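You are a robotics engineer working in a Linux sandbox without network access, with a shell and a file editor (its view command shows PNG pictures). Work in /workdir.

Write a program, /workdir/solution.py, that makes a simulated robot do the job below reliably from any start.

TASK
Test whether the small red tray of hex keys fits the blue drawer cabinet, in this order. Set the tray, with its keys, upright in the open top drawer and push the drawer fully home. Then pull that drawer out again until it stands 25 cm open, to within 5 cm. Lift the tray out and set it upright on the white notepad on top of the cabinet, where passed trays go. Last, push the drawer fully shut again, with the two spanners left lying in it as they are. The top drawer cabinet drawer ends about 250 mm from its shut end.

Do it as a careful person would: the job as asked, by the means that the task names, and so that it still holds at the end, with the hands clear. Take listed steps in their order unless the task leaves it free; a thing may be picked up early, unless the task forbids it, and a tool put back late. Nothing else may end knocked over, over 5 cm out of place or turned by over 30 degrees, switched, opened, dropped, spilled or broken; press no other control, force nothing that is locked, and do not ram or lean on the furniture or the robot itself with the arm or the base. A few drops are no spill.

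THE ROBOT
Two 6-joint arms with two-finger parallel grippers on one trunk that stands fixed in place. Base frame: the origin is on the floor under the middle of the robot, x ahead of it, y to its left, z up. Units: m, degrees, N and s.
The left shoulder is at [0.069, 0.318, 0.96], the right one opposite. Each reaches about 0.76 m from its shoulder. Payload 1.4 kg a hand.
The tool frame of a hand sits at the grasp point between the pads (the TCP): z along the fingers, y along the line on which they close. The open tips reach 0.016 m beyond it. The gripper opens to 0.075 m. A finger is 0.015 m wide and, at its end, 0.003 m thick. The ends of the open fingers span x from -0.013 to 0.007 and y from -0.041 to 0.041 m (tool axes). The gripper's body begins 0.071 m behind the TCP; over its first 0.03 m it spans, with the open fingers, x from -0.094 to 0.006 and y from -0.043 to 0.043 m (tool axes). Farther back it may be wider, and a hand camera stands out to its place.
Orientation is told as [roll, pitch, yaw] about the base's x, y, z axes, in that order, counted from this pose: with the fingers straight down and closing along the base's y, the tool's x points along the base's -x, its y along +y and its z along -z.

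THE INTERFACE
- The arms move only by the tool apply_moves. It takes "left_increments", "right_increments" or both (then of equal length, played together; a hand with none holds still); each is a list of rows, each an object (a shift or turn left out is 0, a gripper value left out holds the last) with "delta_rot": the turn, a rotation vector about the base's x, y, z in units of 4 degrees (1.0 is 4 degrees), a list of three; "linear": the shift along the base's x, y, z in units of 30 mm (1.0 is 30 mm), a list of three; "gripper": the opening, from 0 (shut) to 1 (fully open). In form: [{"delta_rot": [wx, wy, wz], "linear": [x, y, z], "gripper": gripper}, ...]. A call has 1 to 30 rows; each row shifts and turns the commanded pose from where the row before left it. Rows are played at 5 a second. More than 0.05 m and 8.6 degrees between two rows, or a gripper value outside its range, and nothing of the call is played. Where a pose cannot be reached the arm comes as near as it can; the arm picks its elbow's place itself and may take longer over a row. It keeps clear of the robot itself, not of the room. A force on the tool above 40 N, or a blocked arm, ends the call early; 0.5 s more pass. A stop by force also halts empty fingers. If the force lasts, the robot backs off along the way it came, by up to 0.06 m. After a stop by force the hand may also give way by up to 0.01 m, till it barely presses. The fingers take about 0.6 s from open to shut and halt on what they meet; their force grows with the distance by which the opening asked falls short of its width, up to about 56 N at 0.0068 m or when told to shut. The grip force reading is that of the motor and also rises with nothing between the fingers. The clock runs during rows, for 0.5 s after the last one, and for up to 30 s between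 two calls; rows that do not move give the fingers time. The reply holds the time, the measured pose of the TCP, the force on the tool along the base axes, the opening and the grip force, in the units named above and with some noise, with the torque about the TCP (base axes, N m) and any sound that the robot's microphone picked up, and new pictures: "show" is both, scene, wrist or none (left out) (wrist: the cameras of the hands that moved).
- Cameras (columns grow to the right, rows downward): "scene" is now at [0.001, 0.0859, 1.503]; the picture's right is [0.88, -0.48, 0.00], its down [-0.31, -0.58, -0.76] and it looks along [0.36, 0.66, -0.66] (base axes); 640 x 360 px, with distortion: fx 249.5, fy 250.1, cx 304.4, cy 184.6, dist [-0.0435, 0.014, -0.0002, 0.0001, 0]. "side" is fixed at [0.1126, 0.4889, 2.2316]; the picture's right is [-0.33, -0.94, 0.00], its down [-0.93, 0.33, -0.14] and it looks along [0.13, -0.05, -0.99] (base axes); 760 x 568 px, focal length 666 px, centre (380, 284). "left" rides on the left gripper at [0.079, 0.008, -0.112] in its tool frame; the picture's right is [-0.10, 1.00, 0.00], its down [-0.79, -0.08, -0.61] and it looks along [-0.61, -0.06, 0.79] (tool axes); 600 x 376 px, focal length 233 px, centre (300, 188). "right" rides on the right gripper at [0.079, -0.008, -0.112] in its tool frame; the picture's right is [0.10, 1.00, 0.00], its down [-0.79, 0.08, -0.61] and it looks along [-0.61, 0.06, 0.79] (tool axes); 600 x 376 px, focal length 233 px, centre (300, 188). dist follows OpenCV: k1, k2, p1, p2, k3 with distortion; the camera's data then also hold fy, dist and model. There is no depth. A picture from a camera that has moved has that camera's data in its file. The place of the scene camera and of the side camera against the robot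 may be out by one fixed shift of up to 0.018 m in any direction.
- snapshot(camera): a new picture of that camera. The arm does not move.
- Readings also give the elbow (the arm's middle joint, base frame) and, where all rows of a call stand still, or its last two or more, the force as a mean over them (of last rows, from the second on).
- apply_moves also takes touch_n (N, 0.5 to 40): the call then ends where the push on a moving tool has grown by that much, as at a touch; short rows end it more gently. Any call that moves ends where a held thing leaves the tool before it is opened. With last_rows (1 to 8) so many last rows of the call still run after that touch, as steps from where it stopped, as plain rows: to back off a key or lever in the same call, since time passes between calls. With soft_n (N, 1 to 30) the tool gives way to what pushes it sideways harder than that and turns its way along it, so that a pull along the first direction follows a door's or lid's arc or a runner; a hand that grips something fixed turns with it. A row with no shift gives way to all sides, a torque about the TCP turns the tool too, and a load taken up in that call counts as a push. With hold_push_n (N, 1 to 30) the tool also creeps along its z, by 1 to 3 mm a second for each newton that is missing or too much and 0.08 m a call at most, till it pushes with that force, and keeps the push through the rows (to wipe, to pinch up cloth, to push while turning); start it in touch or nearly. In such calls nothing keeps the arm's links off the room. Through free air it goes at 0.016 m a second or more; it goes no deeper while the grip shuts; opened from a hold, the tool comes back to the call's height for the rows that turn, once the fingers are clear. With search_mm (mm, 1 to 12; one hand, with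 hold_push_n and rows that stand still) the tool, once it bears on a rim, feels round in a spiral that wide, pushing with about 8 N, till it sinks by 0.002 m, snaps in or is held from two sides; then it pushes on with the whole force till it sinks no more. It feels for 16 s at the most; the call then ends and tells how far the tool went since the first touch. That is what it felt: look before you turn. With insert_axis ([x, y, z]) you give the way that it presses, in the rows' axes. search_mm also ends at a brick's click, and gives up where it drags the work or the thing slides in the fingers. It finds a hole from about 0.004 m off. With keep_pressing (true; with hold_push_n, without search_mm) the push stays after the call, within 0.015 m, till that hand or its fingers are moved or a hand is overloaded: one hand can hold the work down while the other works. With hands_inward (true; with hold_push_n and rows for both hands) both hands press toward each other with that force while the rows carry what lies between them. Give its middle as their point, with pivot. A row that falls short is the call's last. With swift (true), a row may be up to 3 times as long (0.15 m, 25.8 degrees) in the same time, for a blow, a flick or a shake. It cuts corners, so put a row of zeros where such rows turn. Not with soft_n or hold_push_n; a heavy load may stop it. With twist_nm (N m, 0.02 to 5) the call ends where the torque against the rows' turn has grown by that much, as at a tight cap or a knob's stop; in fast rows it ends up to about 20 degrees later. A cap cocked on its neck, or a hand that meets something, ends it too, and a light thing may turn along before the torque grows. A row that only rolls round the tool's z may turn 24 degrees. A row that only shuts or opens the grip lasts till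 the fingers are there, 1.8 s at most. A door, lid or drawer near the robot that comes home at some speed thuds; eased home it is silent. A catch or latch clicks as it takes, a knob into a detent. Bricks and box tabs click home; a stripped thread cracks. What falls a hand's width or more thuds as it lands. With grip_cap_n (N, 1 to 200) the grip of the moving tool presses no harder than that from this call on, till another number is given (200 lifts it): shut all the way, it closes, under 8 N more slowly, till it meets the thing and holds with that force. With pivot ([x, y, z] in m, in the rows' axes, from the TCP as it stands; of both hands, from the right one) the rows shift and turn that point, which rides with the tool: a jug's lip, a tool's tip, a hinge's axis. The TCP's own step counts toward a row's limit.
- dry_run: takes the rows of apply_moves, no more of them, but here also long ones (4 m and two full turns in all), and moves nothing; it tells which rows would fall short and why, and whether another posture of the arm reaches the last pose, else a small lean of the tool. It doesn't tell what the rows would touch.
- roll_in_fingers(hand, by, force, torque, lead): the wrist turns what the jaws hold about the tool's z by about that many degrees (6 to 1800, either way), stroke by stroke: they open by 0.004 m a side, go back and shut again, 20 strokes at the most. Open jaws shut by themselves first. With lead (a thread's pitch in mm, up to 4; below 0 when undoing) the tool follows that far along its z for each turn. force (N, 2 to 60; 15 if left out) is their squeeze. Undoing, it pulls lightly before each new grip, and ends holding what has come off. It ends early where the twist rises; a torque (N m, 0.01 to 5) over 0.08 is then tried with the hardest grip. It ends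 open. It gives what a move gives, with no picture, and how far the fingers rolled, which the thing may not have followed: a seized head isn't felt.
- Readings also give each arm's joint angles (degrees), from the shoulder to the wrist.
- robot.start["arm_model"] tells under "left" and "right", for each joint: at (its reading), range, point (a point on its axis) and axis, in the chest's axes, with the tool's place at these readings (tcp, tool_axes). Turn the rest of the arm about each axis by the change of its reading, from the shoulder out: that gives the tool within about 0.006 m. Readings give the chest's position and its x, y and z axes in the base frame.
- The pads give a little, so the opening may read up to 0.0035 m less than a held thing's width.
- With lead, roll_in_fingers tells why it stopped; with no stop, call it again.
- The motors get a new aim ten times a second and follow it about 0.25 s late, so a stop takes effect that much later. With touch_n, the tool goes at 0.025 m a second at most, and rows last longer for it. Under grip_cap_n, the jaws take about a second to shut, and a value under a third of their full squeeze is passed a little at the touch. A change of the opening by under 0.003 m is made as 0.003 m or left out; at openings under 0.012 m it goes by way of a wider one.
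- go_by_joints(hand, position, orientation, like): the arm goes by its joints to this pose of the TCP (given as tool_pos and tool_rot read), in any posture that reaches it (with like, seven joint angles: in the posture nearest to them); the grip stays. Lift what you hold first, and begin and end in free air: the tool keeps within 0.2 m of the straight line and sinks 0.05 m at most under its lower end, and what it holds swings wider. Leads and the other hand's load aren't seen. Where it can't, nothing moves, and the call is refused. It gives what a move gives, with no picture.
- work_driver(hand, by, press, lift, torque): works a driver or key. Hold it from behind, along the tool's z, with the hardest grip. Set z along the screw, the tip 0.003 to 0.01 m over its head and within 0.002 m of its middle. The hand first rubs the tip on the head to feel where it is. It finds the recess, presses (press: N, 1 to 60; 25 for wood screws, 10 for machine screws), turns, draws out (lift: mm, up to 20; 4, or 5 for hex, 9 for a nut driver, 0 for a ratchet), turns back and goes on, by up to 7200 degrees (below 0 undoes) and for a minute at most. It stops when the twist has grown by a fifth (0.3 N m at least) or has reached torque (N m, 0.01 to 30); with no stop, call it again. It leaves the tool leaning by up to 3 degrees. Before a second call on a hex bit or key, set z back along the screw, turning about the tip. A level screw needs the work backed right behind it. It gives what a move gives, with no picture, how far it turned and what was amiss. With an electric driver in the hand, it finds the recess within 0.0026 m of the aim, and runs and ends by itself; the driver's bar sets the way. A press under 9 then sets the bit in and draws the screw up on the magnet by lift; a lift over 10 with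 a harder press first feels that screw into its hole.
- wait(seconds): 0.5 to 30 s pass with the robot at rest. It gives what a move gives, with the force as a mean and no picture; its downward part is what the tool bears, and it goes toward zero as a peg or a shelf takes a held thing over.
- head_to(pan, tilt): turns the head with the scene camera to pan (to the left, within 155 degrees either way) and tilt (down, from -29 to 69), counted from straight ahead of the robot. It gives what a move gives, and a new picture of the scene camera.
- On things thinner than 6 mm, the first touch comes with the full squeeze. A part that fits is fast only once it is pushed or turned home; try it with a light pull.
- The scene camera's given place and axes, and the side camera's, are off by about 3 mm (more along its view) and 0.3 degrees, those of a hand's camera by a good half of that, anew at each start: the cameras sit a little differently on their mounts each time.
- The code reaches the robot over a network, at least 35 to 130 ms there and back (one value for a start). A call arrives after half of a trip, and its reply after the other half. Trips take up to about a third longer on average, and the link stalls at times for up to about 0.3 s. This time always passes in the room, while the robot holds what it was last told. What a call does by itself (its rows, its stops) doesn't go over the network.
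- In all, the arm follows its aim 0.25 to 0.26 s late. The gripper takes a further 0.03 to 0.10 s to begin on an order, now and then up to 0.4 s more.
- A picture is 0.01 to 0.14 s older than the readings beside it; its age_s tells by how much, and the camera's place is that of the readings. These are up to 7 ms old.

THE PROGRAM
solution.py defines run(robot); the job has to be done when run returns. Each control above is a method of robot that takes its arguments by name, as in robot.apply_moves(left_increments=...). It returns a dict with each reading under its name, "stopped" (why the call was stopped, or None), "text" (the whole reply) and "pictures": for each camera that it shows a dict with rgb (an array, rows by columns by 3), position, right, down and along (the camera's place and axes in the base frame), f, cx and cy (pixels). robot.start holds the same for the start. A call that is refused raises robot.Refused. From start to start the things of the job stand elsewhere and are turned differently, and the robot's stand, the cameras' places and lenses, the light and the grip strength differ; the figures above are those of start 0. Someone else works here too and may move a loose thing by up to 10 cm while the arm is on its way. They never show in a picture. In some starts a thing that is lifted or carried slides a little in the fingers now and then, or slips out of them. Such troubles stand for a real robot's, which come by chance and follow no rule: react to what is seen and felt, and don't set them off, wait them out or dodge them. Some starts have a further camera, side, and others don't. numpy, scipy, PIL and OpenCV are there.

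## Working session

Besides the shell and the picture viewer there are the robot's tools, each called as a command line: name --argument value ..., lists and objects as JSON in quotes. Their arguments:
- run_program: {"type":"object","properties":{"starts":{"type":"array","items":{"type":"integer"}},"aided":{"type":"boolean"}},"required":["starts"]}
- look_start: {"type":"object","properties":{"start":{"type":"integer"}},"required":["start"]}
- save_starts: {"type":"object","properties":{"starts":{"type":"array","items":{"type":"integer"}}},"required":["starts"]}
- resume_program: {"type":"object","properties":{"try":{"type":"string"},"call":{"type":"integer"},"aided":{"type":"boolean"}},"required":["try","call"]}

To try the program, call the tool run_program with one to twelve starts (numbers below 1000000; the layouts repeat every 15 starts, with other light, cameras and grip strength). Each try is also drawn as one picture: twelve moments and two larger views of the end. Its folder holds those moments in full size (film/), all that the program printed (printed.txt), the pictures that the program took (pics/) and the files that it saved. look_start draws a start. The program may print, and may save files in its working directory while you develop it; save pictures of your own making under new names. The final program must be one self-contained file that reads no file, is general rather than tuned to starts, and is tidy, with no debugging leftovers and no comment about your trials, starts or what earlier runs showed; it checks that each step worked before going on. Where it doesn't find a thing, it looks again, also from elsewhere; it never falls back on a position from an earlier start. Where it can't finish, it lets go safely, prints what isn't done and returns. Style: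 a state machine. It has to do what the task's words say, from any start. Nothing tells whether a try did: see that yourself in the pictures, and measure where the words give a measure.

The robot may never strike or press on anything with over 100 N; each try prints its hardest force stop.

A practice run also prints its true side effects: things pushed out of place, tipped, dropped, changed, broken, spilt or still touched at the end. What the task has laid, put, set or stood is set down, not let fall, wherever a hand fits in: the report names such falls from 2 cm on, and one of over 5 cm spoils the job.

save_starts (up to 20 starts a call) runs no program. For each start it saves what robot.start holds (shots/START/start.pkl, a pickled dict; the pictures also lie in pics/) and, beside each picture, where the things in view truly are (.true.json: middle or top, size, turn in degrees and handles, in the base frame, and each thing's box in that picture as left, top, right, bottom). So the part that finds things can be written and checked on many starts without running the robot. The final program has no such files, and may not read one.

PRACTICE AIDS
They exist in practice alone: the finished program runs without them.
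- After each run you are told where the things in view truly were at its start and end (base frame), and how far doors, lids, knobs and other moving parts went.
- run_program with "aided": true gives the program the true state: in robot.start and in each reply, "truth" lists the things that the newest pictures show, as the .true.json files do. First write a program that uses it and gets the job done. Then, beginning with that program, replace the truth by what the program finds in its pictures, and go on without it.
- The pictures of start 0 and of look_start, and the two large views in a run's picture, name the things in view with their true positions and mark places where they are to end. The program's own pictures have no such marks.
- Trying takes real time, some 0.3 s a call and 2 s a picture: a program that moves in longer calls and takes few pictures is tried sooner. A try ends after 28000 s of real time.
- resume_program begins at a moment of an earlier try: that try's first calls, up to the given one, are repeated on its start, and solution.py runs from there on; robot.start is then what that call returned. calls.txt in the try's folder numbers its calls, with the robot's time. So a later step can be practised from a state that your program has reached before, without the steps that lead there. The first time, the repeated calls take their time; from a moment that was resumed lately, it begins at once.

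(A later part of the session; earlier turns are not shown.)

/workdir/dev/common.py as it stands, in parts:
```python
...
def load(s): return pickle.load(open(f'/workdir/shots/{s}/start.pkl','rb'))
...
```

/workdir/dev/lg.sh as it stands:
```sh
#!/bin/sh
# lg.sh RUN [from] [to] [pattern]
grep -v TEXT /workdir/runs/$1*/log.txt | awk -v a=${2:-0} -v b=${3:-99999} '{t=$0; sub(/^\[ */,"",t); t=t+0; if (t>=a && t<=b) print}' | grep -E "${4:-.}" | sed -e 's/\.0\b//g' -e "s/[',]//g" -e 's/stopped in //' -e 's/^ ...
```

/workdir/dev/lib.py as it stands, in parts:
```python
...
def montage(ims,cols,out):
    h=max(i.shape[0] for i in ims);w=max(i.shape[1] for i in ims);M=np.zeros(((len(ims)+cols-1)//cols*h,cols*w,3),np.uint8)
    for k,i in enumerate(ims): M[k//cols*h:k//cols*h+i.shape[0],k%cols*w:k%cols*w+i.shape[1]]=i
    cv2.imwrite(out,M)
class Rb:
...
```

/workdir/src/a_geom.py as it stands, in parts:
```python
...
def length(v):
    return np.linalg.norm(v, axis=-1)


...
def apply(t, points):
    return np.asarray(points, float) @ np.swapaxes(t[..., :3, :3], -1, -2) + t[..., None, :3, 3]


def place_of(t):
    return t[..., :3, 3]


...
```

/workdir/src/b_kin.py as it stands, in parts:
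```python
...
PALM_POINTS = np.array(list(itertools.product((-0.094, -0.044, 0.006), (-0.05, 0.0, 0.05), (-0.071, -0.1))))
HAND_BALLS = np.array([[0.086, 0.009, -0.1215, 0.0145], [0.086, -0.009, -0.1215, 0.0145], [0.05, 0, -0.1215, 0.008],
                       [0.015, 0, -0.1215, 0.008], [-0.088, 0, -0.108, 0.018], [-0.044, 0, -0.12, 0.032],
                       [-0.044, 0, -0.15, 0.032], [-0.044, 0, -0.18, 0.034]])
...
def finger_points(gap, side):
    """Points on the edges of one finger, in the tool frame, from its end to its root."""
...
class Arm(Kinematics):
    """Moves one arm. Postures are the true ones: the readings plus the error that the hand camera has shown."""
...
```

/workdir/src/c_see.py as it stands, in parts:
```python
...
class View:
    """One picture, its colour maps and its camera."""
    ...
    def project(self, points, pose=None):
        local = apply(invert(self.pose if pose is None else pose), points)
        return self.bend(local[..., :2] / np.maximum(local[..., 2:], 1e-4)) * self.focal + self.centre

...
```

```bash
cd /workdir && dev/lg.sh 010_start0 325 338.3 '#' | cut -c1-130; dev/lg.sh 010_start1 82 330 | sed -e 's/| pad[^|]*//' -e 's/ dq.*//' | grep -v ' n[23][0-9] ' | cut -c1-150 | head -90
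```

```text
[330.1] #101 l n23 tip [80.6 -104.6 988.9] lag [-1.1 2.9 11.3] F [0.1 0.4 -3.1] gap 0.0629 q [53 10 95 47 -43 -51] 
[337] #103 l n29 tip [-13.3 81.9 973.6] lag [-1.7 5.1 5.5] F [4.2 -7.4 -3.2] gap 0.0629 q [69 47 46 39 4 4] 
[338.3] #104 l n4 tip [-12.7 87.8 982.9] lag [-0.1 5.1 16.5] F [0.5 -0.5 -2.6] gap 0.0629 q [69 48 45 38 5 4] 
[82.9] #32 r n17 tip [303.8 0.8 1038.5] lag [3.7 -1.8 -0.1] F [-2.3 1.5 1.7] gap 0.075 q [-5 -8 105 36 -10 -8] 
[86.9] #33 r n17 tip [582.9 -109.2 1059] lag [-0.1 -2.6 -2.4] F [-0.6 1.4 1.3] gap 0.075 q [-51 -45 115 70 -1 -1] 
[88.1] fit015 S [tray] {cab: 0.99 dra: 0.98 pad: 1 tra: 1} tray [48.1 -59.6 837] y171 t0 err[0 0 -0] 1 T0 | open 249.7 (250) 
[88.1] >> push tray [48.1 -59.6 837] y171 t0 err[0 0 -0] 1 T0 | open 249.7 (250)
[93.1] #35 r n4 tip [583 -111.2 1057.7] lag [-0.4 -0.4 -1] F [-1.4 -0.9 -1.3] gap 0 q [-51 -46 115 70 -1 -0] 
[105.6] fit016 W [] {cab: 1 dra: 0.99} tray [48.1 -59.7 837] y171 t0 err[0 0 -0] 1 T0 | open 249.8 (250)
[107.4] #39 r n3 tip [-22.2 -303.7 913.5] lag [-0.1 3.4 -4.8] F [4.7 1.5 2.3] gap 0 q [66 73 61 -44 76 -90] 
[107.4] fit017 W [] {cab: 1 dra: 1} tray [48.1 -59.7 837] y171 t0 err[0 0 -0] 1 T0 | open 249.8 (250)
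[110.3] #41 r n9 tip [-23.3 -286.5 911.1] lag [-0.1 8.9 9.1] F [-6.4 -5.5 -3.3] gap 0 q [64 71 65 -45 74 -89] 
[114.8] #42 r n19 tip [-28.1 -178.4 905.9] lag [3.3 21.2 3.3] F [-2 -5.5 -1.5] gap 0 q [53 66 76 -52 61 -91] 
[119.2] #43 r n19 tip [-26.6 -36.2 906.9] lag [3.1 6.9 3.8] F [5.5 -3 -0.3] gap 0 q [38 65 77 -51 46 -90] 
[120.7] #44 r n4 tip [-26.7 -35.7 906.9] lag [3.3 13.3 3.8] F [8.2 -4 1.4] gap 0 q [38 65 77 -51 46 -90] 
[122.8] #45 r n7 tip [-21.8 -63.5 910] lag [0.2 -2.1 10.3] F [-5.3 1.2 -2.9] gap 0 q [41 65 78 -52 51 -90] 
[122.8] >> look 
[135.3] >> pull pad [37.3 194.7 960] y-34 t0 err[-1 0 0] 1 T0 | open -1.2 (-0)
[139.7] #49 r n4 tip [580.1 -108.9 1056.3] lag [0.7 -2 0.3] F [-0.1 -0.4 0.6] gap 0.075 q [-50 -46 116 70 -0 0] 
[151.3] fit021 W [] {cab: 1 dra: 1} pad [37.3 194.7 960] y-34 t0 err[-1 0 0] 1 T0 | open -1.3 (-0)
[151.3] fit022 W [] {cab: 1 dra: 1} pad [37.3 194.7 960] y-34 t0 err[-1 0 0] 1 T0 | open -1.5 (-0)
[154.6] #54 r n8 tip [-23.7 -7.2 917] lag [0.7 1.7 -5.4] F [4.3 -0 2.5] gap 0.075 q [35 66 75 -51 46 -90] 
[156.5] #55 r n4 tip [-25.4 -7.4 915] lag [2.3 1.8 -3.6] F [-0.5 -0.2 2] gap 0.0237 q [35 66 75 -51 45 -90] 
[160.9] #56 r n19 tip [-26.4 -118.8 915.9] lag [1.2 -19.8 -5.8] F [-4.5 3.7 -0.6] gap 0.0237 q [47 65 76 -52 58 -90] 
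[165.3] #57 r n19 tip [-25.6 -245.1 916.5] lag [1.6 -23.1 -6.1] F [5.4 7.7 1.3] gap 0.0237 q [60 70 66 -46 72 -90] 
[167] #58 r n5 tip [-26.1 -251.8 917.4] lag [2.8 -24.4 1.6] F [-7.5 2.9 -1.7] gap 0.0237 q [61 70 66 -45 72 -90] 
[168.5] #59 r n4 tip [-26 -252.1 917.2] lag [2.7 -24.2 -0.5] F [-4.7 4.8 -0] gap 0.0237 q [61 70 66 -45 72 -90] 
[169.9] #60 r n4 tip [-26 -252.3 917.1] lag [3.5 -23.7 -2.5] F [-10.1 2.4 0.1] gap 0.0237 q [61 70 66 -46 72 -90] 
[171.4] #61 r n4 tip [-25.7 -253.6 916.6] lag [1.7 -22.9 -6.9] F [5.2 7.1 3.9] gap 0.0237 q [61 70 66 -45 73 -90] 
[173.4] #62 r n4 tip [-26.3 -278.6 913.3] lag [1.4 1.7 -3.9] F [-0.8 -0.4 1.2] gap 0.075 q [64 70 65 -44 73 -88] 
[175.9] #63 r n9 tip [-27.5 -322.1 913.4] lag [1.9 -2.4 -4.5] F [6.6 3.6 1.8] gap 0.075 q [68 75 56 -40 77 -89] 
[175.9] >> look 
[190] fit026 S [tray] {cab: 0.99 dra: 0.98 pad: 1 tra: 1} tray [47.8 -49.9 837] y170 t0 err[-0 0 -0] 0 T0 | open 240.1 (240.3) 
[190] >> pull tray [47.8 -49.9 837] y170 t0 err[-0 0 -0] 0 T0 | open 240.1 (240.3)
[194.7] #67 r n4 tip [580.1 -109 1057.8] lag [0.3 -1.8 -1.3] F [-1.5 0.5 2.1] gap 0.075 q [-50 -45 115 70 -0 0] 
[207.9] fit027 W [] {cab: 1 dra: 0.87} tray [47.8 -49.9 837] y170 t0 err[-0 0 -0] 0 T0 | open 240.1 (240.3)
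[207.9] fit028 W [] {cab: 1 dra: 0.88} tray [47.8 -50 837] y170 t0 err[-0 0 -0] 0 T0 | open 240.1 (240.3)
[211.2] #72 r n8 tip [-22.7 -249 911.2] lag [0 2.1 9.1] F [-4.7 -2.8 -3.1] gap 0.075 q [61 69 69 -47 71 -90] 
[213] #73 r n4 tip [-23.6 -248.9 915.5] lag [0.6 1.8 5.1] F [-6.1 -2.7 -0.8] gap 0.0237 q [61 69 69 -49 71 -91] 
[214.7] #74 r n5 tip [-22.9 -254.1 914.7] lag [0.4 -14.2 -4] F [4.5 5.3 2.3] gap 0.0237 q [61 70 66 -47 73 -91] 
[216.1] #75 r n4 tip [-23.3 -254.8 915.8] lag [0.2 -21.9 4.5] F [-0.9 5.2 0.5] gap 0.0237 q [61 70 66 -48 73 -91] 
[217.6] #76 r n4 tip [-23.6 -255 915.9] lag [0.4 -21.8 4] F [-6.7 2.5 -0.9] gap 0.0237 q [61 70 67 -47 73 -91] 
[219] #77 r n4 tip [-23.2 -254.9 915] lag [2.8 -20.9 -7.3] F [-0.9 4.3 2.5] gap 0.0237 q [61 70 67 -47 73 -90] 
[220.5] #78 r n4 tip [-23.1 -255.1 915.6] lag [0.9 -21.3 -3.1] F [3.1 6.2 2.7] gap 0.0237 q [61 71 66 -49 73 -92] 
[222.1] #79 r n4 tip [-23.8 -275.3 913.8] lag [0.9 -1.4 -1.7] F [-1.3 -0.4 0.8] gap 0.0746 q [63 70 66 -48 73 -90] 
[224.6] #80 r n9 tip [-24.3 -318.1 914] lag [1.4 -3.1 -4.6] F [6.8 3.4 2.3] gap 0.0746 q [67 74 58 -42 77 -90] 
[224.6] >> look 
[238.8] fit032 S [tray] {cab: 0.99 dra: 0.98 pad: 1 tra: 1} tray [47.8 -50.4 837] y170 t0 err[-1 0 -0] 0 T0 | open 240.6 (240.8) 
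[238.8] >> pull tray [47.8 -50.4 837] y170 t0 err[-1 0 -0] 0 T0 | open 240.6 (240.8)
[243.7] #84 r n4 tip [579.6 -109 1057.8] lag [0.9 -2.2 -1.3] F [-0.9 0.7 1.9] gap 0.0746 q [-49 -46 115 70 0 1] 
[256.9] fit033 W [] {cab: 1 dra: 0.94} tray [47.8 -50.4 837] y170 t0 err[-1 0 -0] 0 T0 | open 240.6 (240.8)
[256.9] fit034 W [] {cab: 1 dra: 0.93} tray [47.8 -50.4 837] y170 t0 err[-1 0 -0] 0 T0 | open 240.7 (240.8)
[260.3] #89 r n8 tip [-22.8 -250 909.7] lag [0.1 2.5 10.1] F [-4.9 -3.2 -3.1] gap 0.0746 q [61 69 69 -47 71 -89] 
[261.5] #90 r n3 tip [-22.7 -249.4 918] lag [0.2 2.4 8.1] F [-4.2 -2.4 -1.6] gap 0.0746 q [61 68 70 -49 71 -90] 
[263.4] #91 r n4 tip [-22.7 -249.2 916.2] lag [0.2 2.2 9.8] F [-2.9 -1.1 0.7] gap 0.0237 q [61 68 70 -49 71 -90] 
[265] #92 r n5 tip [-22.4 -254.4 915] lag [0.7 -13.7 -3] F [6.1 5.8 1.3] gap 0.0237 q [61 70 67 -47 73 -91] 
[266.5] #93 r n4 tip [-22.7 -255.2 916] lag [0.4 -21.3 3.7] F [-6.4 2.9 -0.3] gap 0.0237 q [61 70 67 -47 73 -91] 
[267.9] #94 r n4 tip [-22.8 -255.3 916.1] lag [0.8 -21.1 4.5] F [-7.9 2.9 0.4] gap 0.0237 q [61 70 67 -47 73 -91] 
[269.4] #95 r n4 tip [-22.9 -255.3 915.8] lag [1.2 -21 4.8] F [-4.3 3.3 -0.3] gap 0.0237 q [61 69 68 -47 72 -90] 
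[270.8] #96 r n4 tip [-22.4 -255.9 915.6] lag [1 -20.3 -2.3] F [-3.9 4.9 0.4] gap 0.0237 q [61 70 67 -47 73 -91] 
[272.7] #97 r n4 tip [-23.1 -275.8 915.2] lag [0.9 -0.8 -2] F [2.8 0.9 0.7] gap 0.075 q [63 70 67 -47 73 -90] 
[275.1] #98 r n9 tip [-24.3 -319.2 914.8] lag [2 -2.4 -3.9] F [5.4 2.6 2.1] gap 0.075 q [67 74 58 -42 77 -90] 
[275.1] >> look 
[289.6] fit038 S [tray] {cab: 0.99 dra: 0.98 pad: 1 tra: 1} tray [47.9 -50.9 837] y171 t0 err[-1 -0 -0] 1 T0 | open 241.2 (241.3) 
[289.6] >> pull tray [47.9 -50.9 837] y171 t0 err[-1 -0 -0] 1 T0 | open 241.2 (241.3)
[294.2] #102 r n4 tip [579.2 -109.9 1057.6] lag [1 -1.5 -1.1] F [-1.9 0.5 0.5] gap 0.075 q [-49 -46 115 70 0 1] 
[307.4] fit039 W [] {cab: 1 dra: 0.94} tray [47.9 -50.9 837] y171 t0 err[-1 -0 -0] 1 T0 | open 241.2 (241.3)
[307.4] fit040 W [] {cab: 1 dra: 0.97} tray [47.9 -50.9 837] y171 t0 err[-1 -0 -0] 1 T0 | open 241.3 (241.3)
[310.8] #107 r n8 tip [-23 -250.3 910.1] lag [0.3 2.2 10.2] F [-6.4 -2.9 -2.1] gap 0.075 q [61 69 69 -47 71 -90] 
[312.6] #108 r n4 tip [-23.1 -250.7 915.7] lag [0.2 2.5 4.7] F [-2.8 -0.9 -0] gap 0.0237 q [61 69 69 -48 71 -90] 
[314.3] #109 r n5 tip [-22.6 -255.7 914.9] lag [0.6 -13.3 -3.8] F [6.3 5.5 2.4] gap 0.0237 q [61 69 67 -46 73 -89] 
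[315.7] #110 r n4 tip [-22.8 -257.1 915.4] lag [-0.4 -20.4 -3.1] F [2.5 5 2.2] gap 0.0237 q [62 70 66 -47 73 -91] 
[317.2] #111 r n4 tip [-23.4 -257.2 916.3] lag [-0.4 -20.6 1.7] F [-8 1.9 -0.4] gap 0.0237 q [62 70 67 -47 73 -91] 
[318.6] #112 r n4 tip [-23.2 -257.2 916] lag [-0.1 -20.5 1.6] F [-2.9 3.6 0.2] gap 0.0237 q [62 70 67 -47 73 -91] 
[320.1] #113 r n4 tip [-23.1 -257.2 915.9] lag [0.2 -20.3 1.5] F [-2.6 3.8 0.2] gap 0.0237 q [62 70 67 -46 73 -90] 
[321.9] #114 r n4 tip [-24.1 -277.9 912.6] lag [0.3 -0.1 4.5] F [-2.7 -1.6 -1.4] gap 0.075 q [64 70 67 -46 72 -89] 
[324.4] #115 r n9 tip [-24.9 -321.3 911.7] lag [1.7 -2.4 -3.9] F [6.5 3.7 2] gap 0.075 q [68 73 59 -40 76 -88] 
[324.4] >> look 
```

```bash
cd /workdir && dev/lg.sh 010_start1 380 520 | sed -e 's/| pad[^|]*//' -e 's/| open[^d]*//' | cut -c1-165 | head -64; grep -n "TROUBLE" runs/010_start1/log.txt | cut -c1-150 | head -20
```

```text
[381.6] #134 r n29 tip [153.2 49.1 1139.2] lag [4.6 0.6 5.2] F [-6.7 0.9 2.7] gap 0.0747 q [25 20 81 11 49 -54] 
[388] #135 r n29 tip [578.8 -108.5 1057.4] lag [1 -2.9 -0.9] F [1.8 1.1 2.6] gap 0.0747 q [-50 -45 115 70 -1 0] 
[389.1] fit050 S [tray] {cab: 0.99 dra: 0.98 pad: 1 tra: 1} tray [47.9 -52.2 837] y170 t0 err[-1 -0 -0] 0 T0 
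[389.1] >> pass_tray tray [47.9 -52.2 837] y170 t0 err[-1 -0 -0] 0 T0 
[389.1] >> take 
[393.8] #137 r n4 tip [578.7 -108.5 1057.2] lag [1 -2.8 -0.6] F [1.3 0.7 1.3] gap 0.0747 q [-50 -46 115 70 -1 0] 
[400.6] #138 r n30 tip [113.3 -63.2 886.2] lag [1.4 -1.7 -4.5] F [0.1 0.8 1.4] gap 0.0747 q [15 22 108 2 -15 -13] 
[400.6] fit051 W [tray] {cab: 1 dra: 0.4 tra: 0.99} tray [46.6 -53.6 837.1] y170 t0 err[-2 -1 0] 0 T0 dq [-1.2 0.8 -0.3 2.9 -3 -1.3]
[403] #140 r n6 tip [94.6 -63.6 863.3] lag [-1.7 1.5 -0.8] F [3.8 -1.3 1.6] gap 0.0747 q [17 28 106 -1 -15 -12] 
[404.3] #141 r n3 tip [94.9 -61.2 864] lag [0.5 2.6 5.7] F [-3 -0.2 -0.1] gap 0.0747 q [16 27 106 -2 -15 -12] 
[404.3] fit052 W [tray] {cab: 0.92 dra: 0.5 tra: 1} tray [46.8 -53.3 837.1] y170 t0.1 err[-2 -1 0] 0 T0 dq [-1.1 0.8 -0.2 2.9 -3.3 -1.5]
[406.7] #143 r n6 tip [82.1 -63.6 843.3] lag [1.9 4.9 -4.4] F [5 -3.4 1.5] gap 0.0747 q [17 32 105 -5 -14 -13] 
[408] #144 r n3 tip [81.9 -63.3 843.3] lag [6.9 7.9 -7.6] F [0.1 -3.3 2.9] gap 0.0746 q [17 32 105 -6 -14 -12] 
[409.4] #145 r n3 tip [83 -63.6 842.1] lag [12.3 9.7 -11] F [-1.1 -2 0.9] gap 0.0746 q [17 32 105 -6 -14 -12] 
[410.6] #146 r n3 tip [83.4 -63.5 841.8] lag [14.4 11.2 -11.5] F [-1.3 -3.9 2] gap 0.0746 q [17 32 105 -6 -14 -12] 
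[410.6] fit053 W [tray] {cab: 0.85 dra: 0.35 tra: 1} tray [47.7 -59.5 836.4] y171 t0.2 err[-1 -7 -1] 1 T0 dq [-0.7 0.4 0.2 3.3 -3.8 -0.6]
[412.4] #148 r n3 tip [86.1 -67.2 840.1] lag [9.4 12.2 0.5] F [-4.4 -0.4 -0.6] gap 0.0746 q [17 31 106 -6 -15 -13] 
[412.4] fit054 W [tray] {cab: 0.85 dra: 0.32 tra: 0.99} tray [48.2 -62.8 836.1] y171 t0.3 err[-1 -11 -1] 1 T0 dq [-0.6 0.4 0.3 3.5 -3.9 -0.2
[414.6] #150 r n4 tip [89.1 -63.7 838.5] lag [6.8 6.5 0.9] F [-2.5 -1.6 0.4] gap 0.0633 q [17 31 107 -6 -14 -13] 
[414.6] >> carry 
[419.9] #151 r n23 tip [96.1 -60.8 982.2] lag [-1.9 2.7 19.2] F [0.4 -0.6 -3.5] gap 0.0633 q [17 21 86 27 -14 -12] 
[419.9] fit055 W [tray] {cab: 0.99 dra: 0.99 pad: 0.97 tra: 1} tray [57.3 -45.5 979] y169 t1.8 err[-2 -2 -0] 1 T2 dq [-0.8 0.5 0.1 3 -3 -1.5]
[426.3] #153 r n22 tip [57 -52.2 955] lag [35.3 192.3 31.3] F [10 -6.3 -0.2] gap 0.0632 q [12 56 31 64 -28 3] 
[426.3] !! TROUBLE carry the right arm was stopped: row 22 (right hand): the arm was blocked (hand on something outside); the commanded pose is now the measured one
[426.3] !! TROUBLE pass_tray the right arm was stopped: row 22 (right hand): the arm was blocked (hand on something outside); the commanded pose is now the measured 
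[426.3] >> let_go tray [21.2 -44.1 940.4] y166 t32 err[-5 3 2] -3 T36 
[427.7] #154 r n4 tip [57.4 -52.7 952.8] lag [-0.3 0.8 -10.4] F [-2.3 2.4 7.6] gap 0.0632 q [13 53 36 61 -26 3] 
[429.2] #155 r n4 tip [53.7 -57.1 954.8] lag [3.4 5.5 -12.5] F [5.2 -4.1 2] gap 0.0747 q [13 52 37 60 -26 3] 
[431.4] #156 r n8 tip [61.1 -46.9 972] lag [13.8 -5.4 8.2] F [-6.4 1.5 2.2] gap 0.0749 q [12 50 38 60 -24 1] 
[431.4] >> look 
[435.3] #157 r n16 tip [319.6 58.3 1088] lag [11 -15.7 1.4] F [-1.3 0.5 0.4] gap 0.075 q [-13 9 72 60 -9 0] 
[439.2] #158 r n16 tip [576.6 -93.6 1060.1] lag [9.3 -16.7 -4.7] F [-0 1.1 2.3] gap 0.075 q [-37 -45 117 66 13 6] 
[440.3] fit059 S [tray] {cab: 0.99 dra: 0.98 pad: 1 tra: 1} tray [32.4 -48.3 837] y155 t0 err[-0 0 -0] -0 T0 
[440.3] >> pass_tray tray [32.4 -48.3 837] y155 t0 err[-0 0 -0] -0 T0 
[440.3] >> take 
[445.2] #160 r n4 tip [576.5 -93.7 1059.8] lag [9.3 -16.5 -4.4] F [-0.6 0.9 1.9] gap 0.075 q [-37 -45 117 66 13 6] 
[452] #161 r n30 tip [86.6 -59.2 885.6] lag [7.2 -15 -4.4] F [2.5 -1.1 1.1] gap 0.075 q [23 25 107 -5 6 -1] 
[453.8] #162 r n6 tip [85 -63.1 889.8] lag [7.5 -15.9 6.7] F [-1.9 0.9 -2.4] gap 0.075 q [23 25 106 -3 5 1] 
[455.5] #163 r n5 tip [83.1 -61.9 900.9] lag [11.6 -17 2.9] F [-4.5 1 -1.4] gap 0.075 q [22 23 106 -4 5 1] 
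[457.4] #164 r n6 tip [85.9 -65.5 899.2] lag [8.6 -18.1 4.2] F [-0.6 0.7 -1.9] gap 0.075 q [23 23 107 -3 5 1] 
[459.2] #165 r n6 tip [86 -63.5 885.2] lag [8 -16.1 -4.5] F [4.7 -1.5 0.6] gap 0.075 q [23 25 107 -4 5 1] 
[459.2] fit060 W [tray] {cab: 1 dra: 0.45 tra: 1} tray [31.5 -50 837] y155 t0 err[-1 -1 0] -0 T0 dq [-1 0.5 0.1 2.6 -3.2 -1.5]
[461.6] #167 r n6 tip [68.5 -58.4 863.2] lag [7.4 -18.9 -6.4] F [4.9 -1.3 0] gap 0.075 q [23 31 103 -6 5 1] 
[463.3] #168 r n5 tip [68.2 -56.7 864.9] lag [10.5 -17.6 2.5] F [-4 1.6 -1.3] gap 0.075 q [23 31 103 -6 5 1] 
[464.9] #169 r n5 tip [69.7 -57.8 874.5] lag [9.7 -17 3.4] F [-1.6 1.1 -1.5] gap 0.075 q [23 29 104 -6 5 1] 
[466.6] #170 r n5 tip [68.3 -59.4 875.1] lag [9.9 -18.7 2.7] F [-1.6 1.2 -1.6] gap 0.075 q [23 29 104 -6 5 1] 
[466.6] fit061 W [tray] {cab: 0.98 dra: 0.47 tra: 1} tray [30.8 -50 837.1] y155 t0.1 err[-2 -1 0] -0 T0 dq [-1.2 0.7 0 2.6 -3.1 -1.4]
[469] #172 r n6 tip [61.9 -57.2 882.6] lag [9.8 -16.6 4.2] F [-3 1.9 -1.5] gap 0.075 q [23 29 103 -7 5 1] 
[470.9] #173 r n6 tip [65.7 -56.8 879.4] lag [10.8 -16.9 1.5] F [-4.6 1.7 -1.2] gap 0.075 q [23 29 103 -6 5 1] 
[472.7] #174 r n6 tip [72.3 -59.6 857.5] lag [11.3 -16.6 -9] F [-1.6 1.6 -0.2] gap 0.075 q [23 31 104 -6 5 1] 
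[474.4] #175 r n5 tip [66.7 -59.4 865.4] lag [6.6 -17 7.1] F [-0.9 0.4 -2.4] gap 0.075 q [23 30 103 -7 5 1] 
[474.4] fit062 W [tray] {cab: 0.95 dra: 0.52 tra: 1} tray [30.6 -49.9 837.1] y155 t0.1 err[-2 -1 0] -0 T0 dq [-1.2 0.8 -0 2.6 -3.1 -1.4]
[476.6] #177 r n5 tip [65.6 -56.9 876.5] lag [10.4 -16.6 4.1] F [-3 0.7 -2.3] gap 0.075 q [23 29 103 -6 5 1] 
[478.4] #178 r n6 tip [66.5 -57.8 879] lag [11.2 -16.4 0.7] F [-3.7 2.1 -0.2] gap 0.075 q [23 29 104 -6 5 1] 
[480.3] #179 r n6 tip [71.7 -58.4 856.9] lag [11.2 -16.8 -7.4] F [1.8 -0.4 0.4] gap 0.075 q [23 31 104 -6 5 1] 
[481.9] #180 r n5 tip [65.6 -58.9 867.6] lag [7.3 -17.3 6.9] F [-1.2 -0.2 -1.9] gap 0.075 q [23 30 103 -6 5 1] 
[481.9] fit063 W [tray] {cab: 0.95 dra: 0.52 tra: 1} tray [30.4 -49.5 837.1] y155 t0.1 err[-2 -1 0] -0 T0 dq [-1.2 0.8 -0 2.5 -3.1 -1.5]
[484.2] #182 r n5 tip [64.6 -57.1 880] lag [11.3 -16 1.3] F [-3.8 1.8 -1.5] gap 0.075 q [23 29 103 -6 5 1] 
[486] #183 r n6 tip [72 -58.7 858.2] lag [10.8 -16.4 -8.9] F [4.1 -0.8 0.5] gap 0.075 q [23 31 103 -5 5 1] 
[487.7] #184 r n5 tip [70.3 -60.1 859.4] lag [9.3 -18.3 4.4] F [-2.6 2.2 -1.7] gap 0.075 q [23 31 104 -6 5 1] 
[489.3] #185 r n5 tip [63.1 -55.9 879.8] lag [9.1 -15.7 7.6] F [-1.6 0.5 -2.7] gap 0.075 q [23 29 103 -6 5 1] 
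[489.3] fit064 W [tray] {cab: 1 dra: 0.46 tra: 1} tray [31.3 -49.1 837.1] y155 t0.1 err[-1 -0 0] -0 T0 dq [-1.1 0.7 0.1 2.6 -3.3 -1.6]
[492.1] #187 r n8 tip [56.7 -48.2 848.8] lag [12.4 -15.7 -16.4] F [5 -3.2 2.4] gap 0.0747 q [23 35 103 -12 6 -1] 
[494.2] #188 r n7 tip [52.8 -48 847.2] lag [15.2 -15.3 -4] F [-2.4 0.4 -1.3] gap 0.0749 q [23 35 102 -12 6 -1] 
175:[ 426.3] !! TROUBLE carry the right arm was stopped: stopped in row 22 (right hand): the arm was blocked (hand on something outside); the commande
176:[ 426.3] !! TROUBLE pass_tray the right arm was stopped: stopped in row 22 (right hand): the arm was blocked (hand on something outside); the comm
220:[ 498.3] !! TROUBLE take the hand's camera does not show the tray as expected
221:[ 498.3] !! TROUBLE pass_tray the hand's camera does not show the tray as expected
277:[ 590.6] !! TROUBLE take the fingers do not get round the tray
278:[ 590.6] !! TROUBLE pass_tray the fingers do not get round the tray
330:[ 676.4] !! TROUBLE take the hand's camera does not show the tray as expected
331:[ 676.4] !! TROUBLE pass_tray the hand's camera does not show the tray as expected
388:[ 769.5] !! TROUBLE take the fingers do not get round the tray
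389:[ 769.5] !! TROUBLE pass_tray the fingers do not get round the tray
446:[ 861.5] !! TROUBLE take the fingers do not get round the tray
447:[ 861.5] !! TROUBLE pass_tray the fingers do not get round the tray
```

```bash
cd /workdir && cat > dev/t1.py <<'E'
exec(open('/workdir/dev/lib.py').read())
ims=[]
for s,cam,side in ((0,'side','left'),(0,'side','right'),(0,'scene','left'),(0,'scene','right'),(1,'scene','right'),(7,'scene','right'),(9,'scene','left'),(9,'scene','right')):
    st=pickle.load(open(f'shots/{s}/start.pkl','rb'))
    if cam not in st['pictures']: continue
    v=View(st['pictures'][cam]);a=Arm(Rb(st),side);T=a.pose
    c=v.project(apply(T,[[-.02,0,-.09]]))[0].astype(int)
    if not (0<c[0]<v.size[0] and 0<c[1]<v.size[1]): continue
    R=int(.15*v.focal[0]/length(place_of(T)-place_of(v.pose)));k=200/R
    rgb=(255*(st['pictures'][cam]['rgb'][...,::-1]/255.)**.55).astype(np.uint8)
    im=cv2.warpAffine(rgb,np.array([[k,0,200-k*c[0]],[0,k,200-k*c[1]]]),(400,400),flags=cv2.INTER_CUBIC)
    for p in v.project(apply(T,np.vstack([PALM_POINTS,HAND_BALLS[:,:3]]))): cv2.circle(im,tuple(((p-c)*k+200).astype(int)),2,(0,0,255),-1)
    for p in v.project(apply(T,np.vstack([finger_points(.075,1),finger_points(.075,-1)]))): cv2.circle(im,tuple(((p-c)*k+200).astype(int)),1,(0,255,0),-1)
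    ims.append(im)
montage(ims[:6],3,'dev/z.png')
E
python dev/t1.py
```

```text
(no output)
```

View /workdir/dev/z.png

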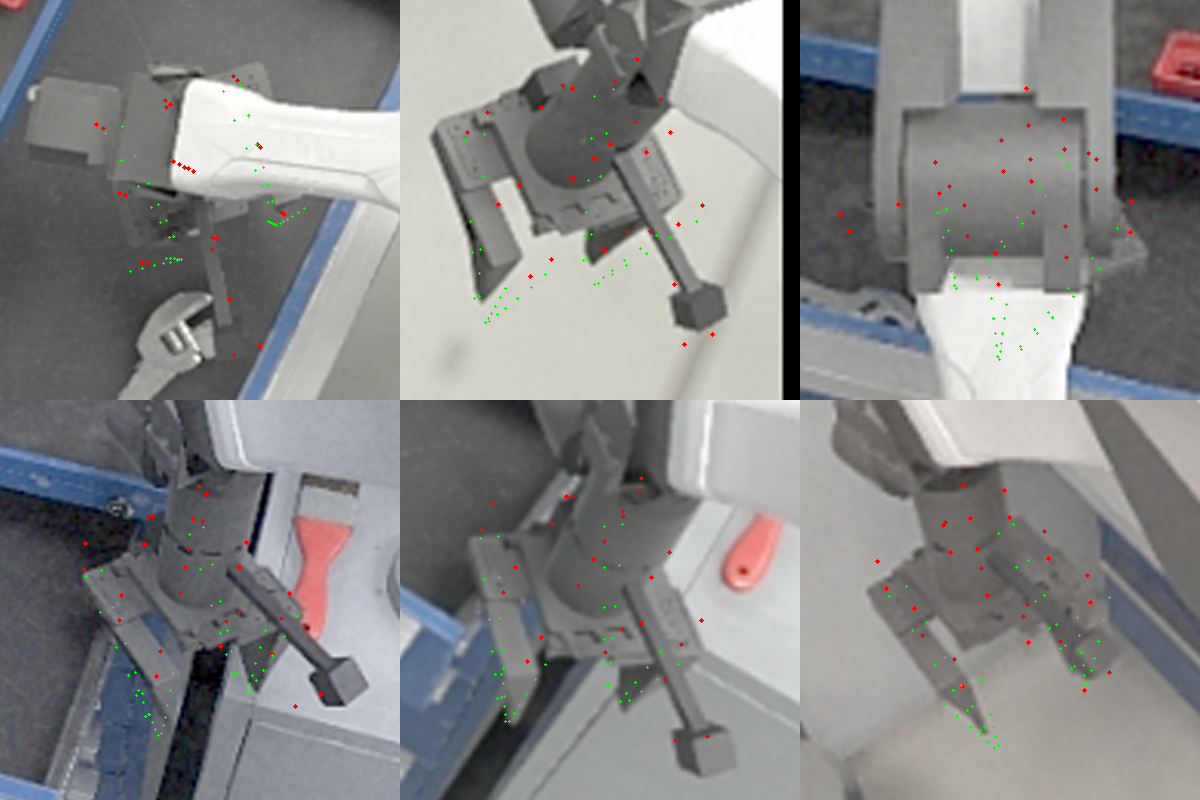

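```bash
cd /workdir && python - <<'E'
import cv2,numpy as np
a=cv2.imread('runs/010_start1/ov051.png');b=cv2.imread('runs/010_start0/ov052.png')
g=(b[...,1]==255)&(b[...,0]==0)&(b[...,2]==0);g[:20]=0;y,x=np.mean(np.nonzero(g),1).astype(int)
b=cv2.resize(b[y-24:y+23,x-35:x+40],None,fx=8,fy=8,interpolation=cv2.INTER_NEAREST)
cv2.imwrite('dev/z.png',np.hstack([a,b]))
E
```

```text
(no output)
```

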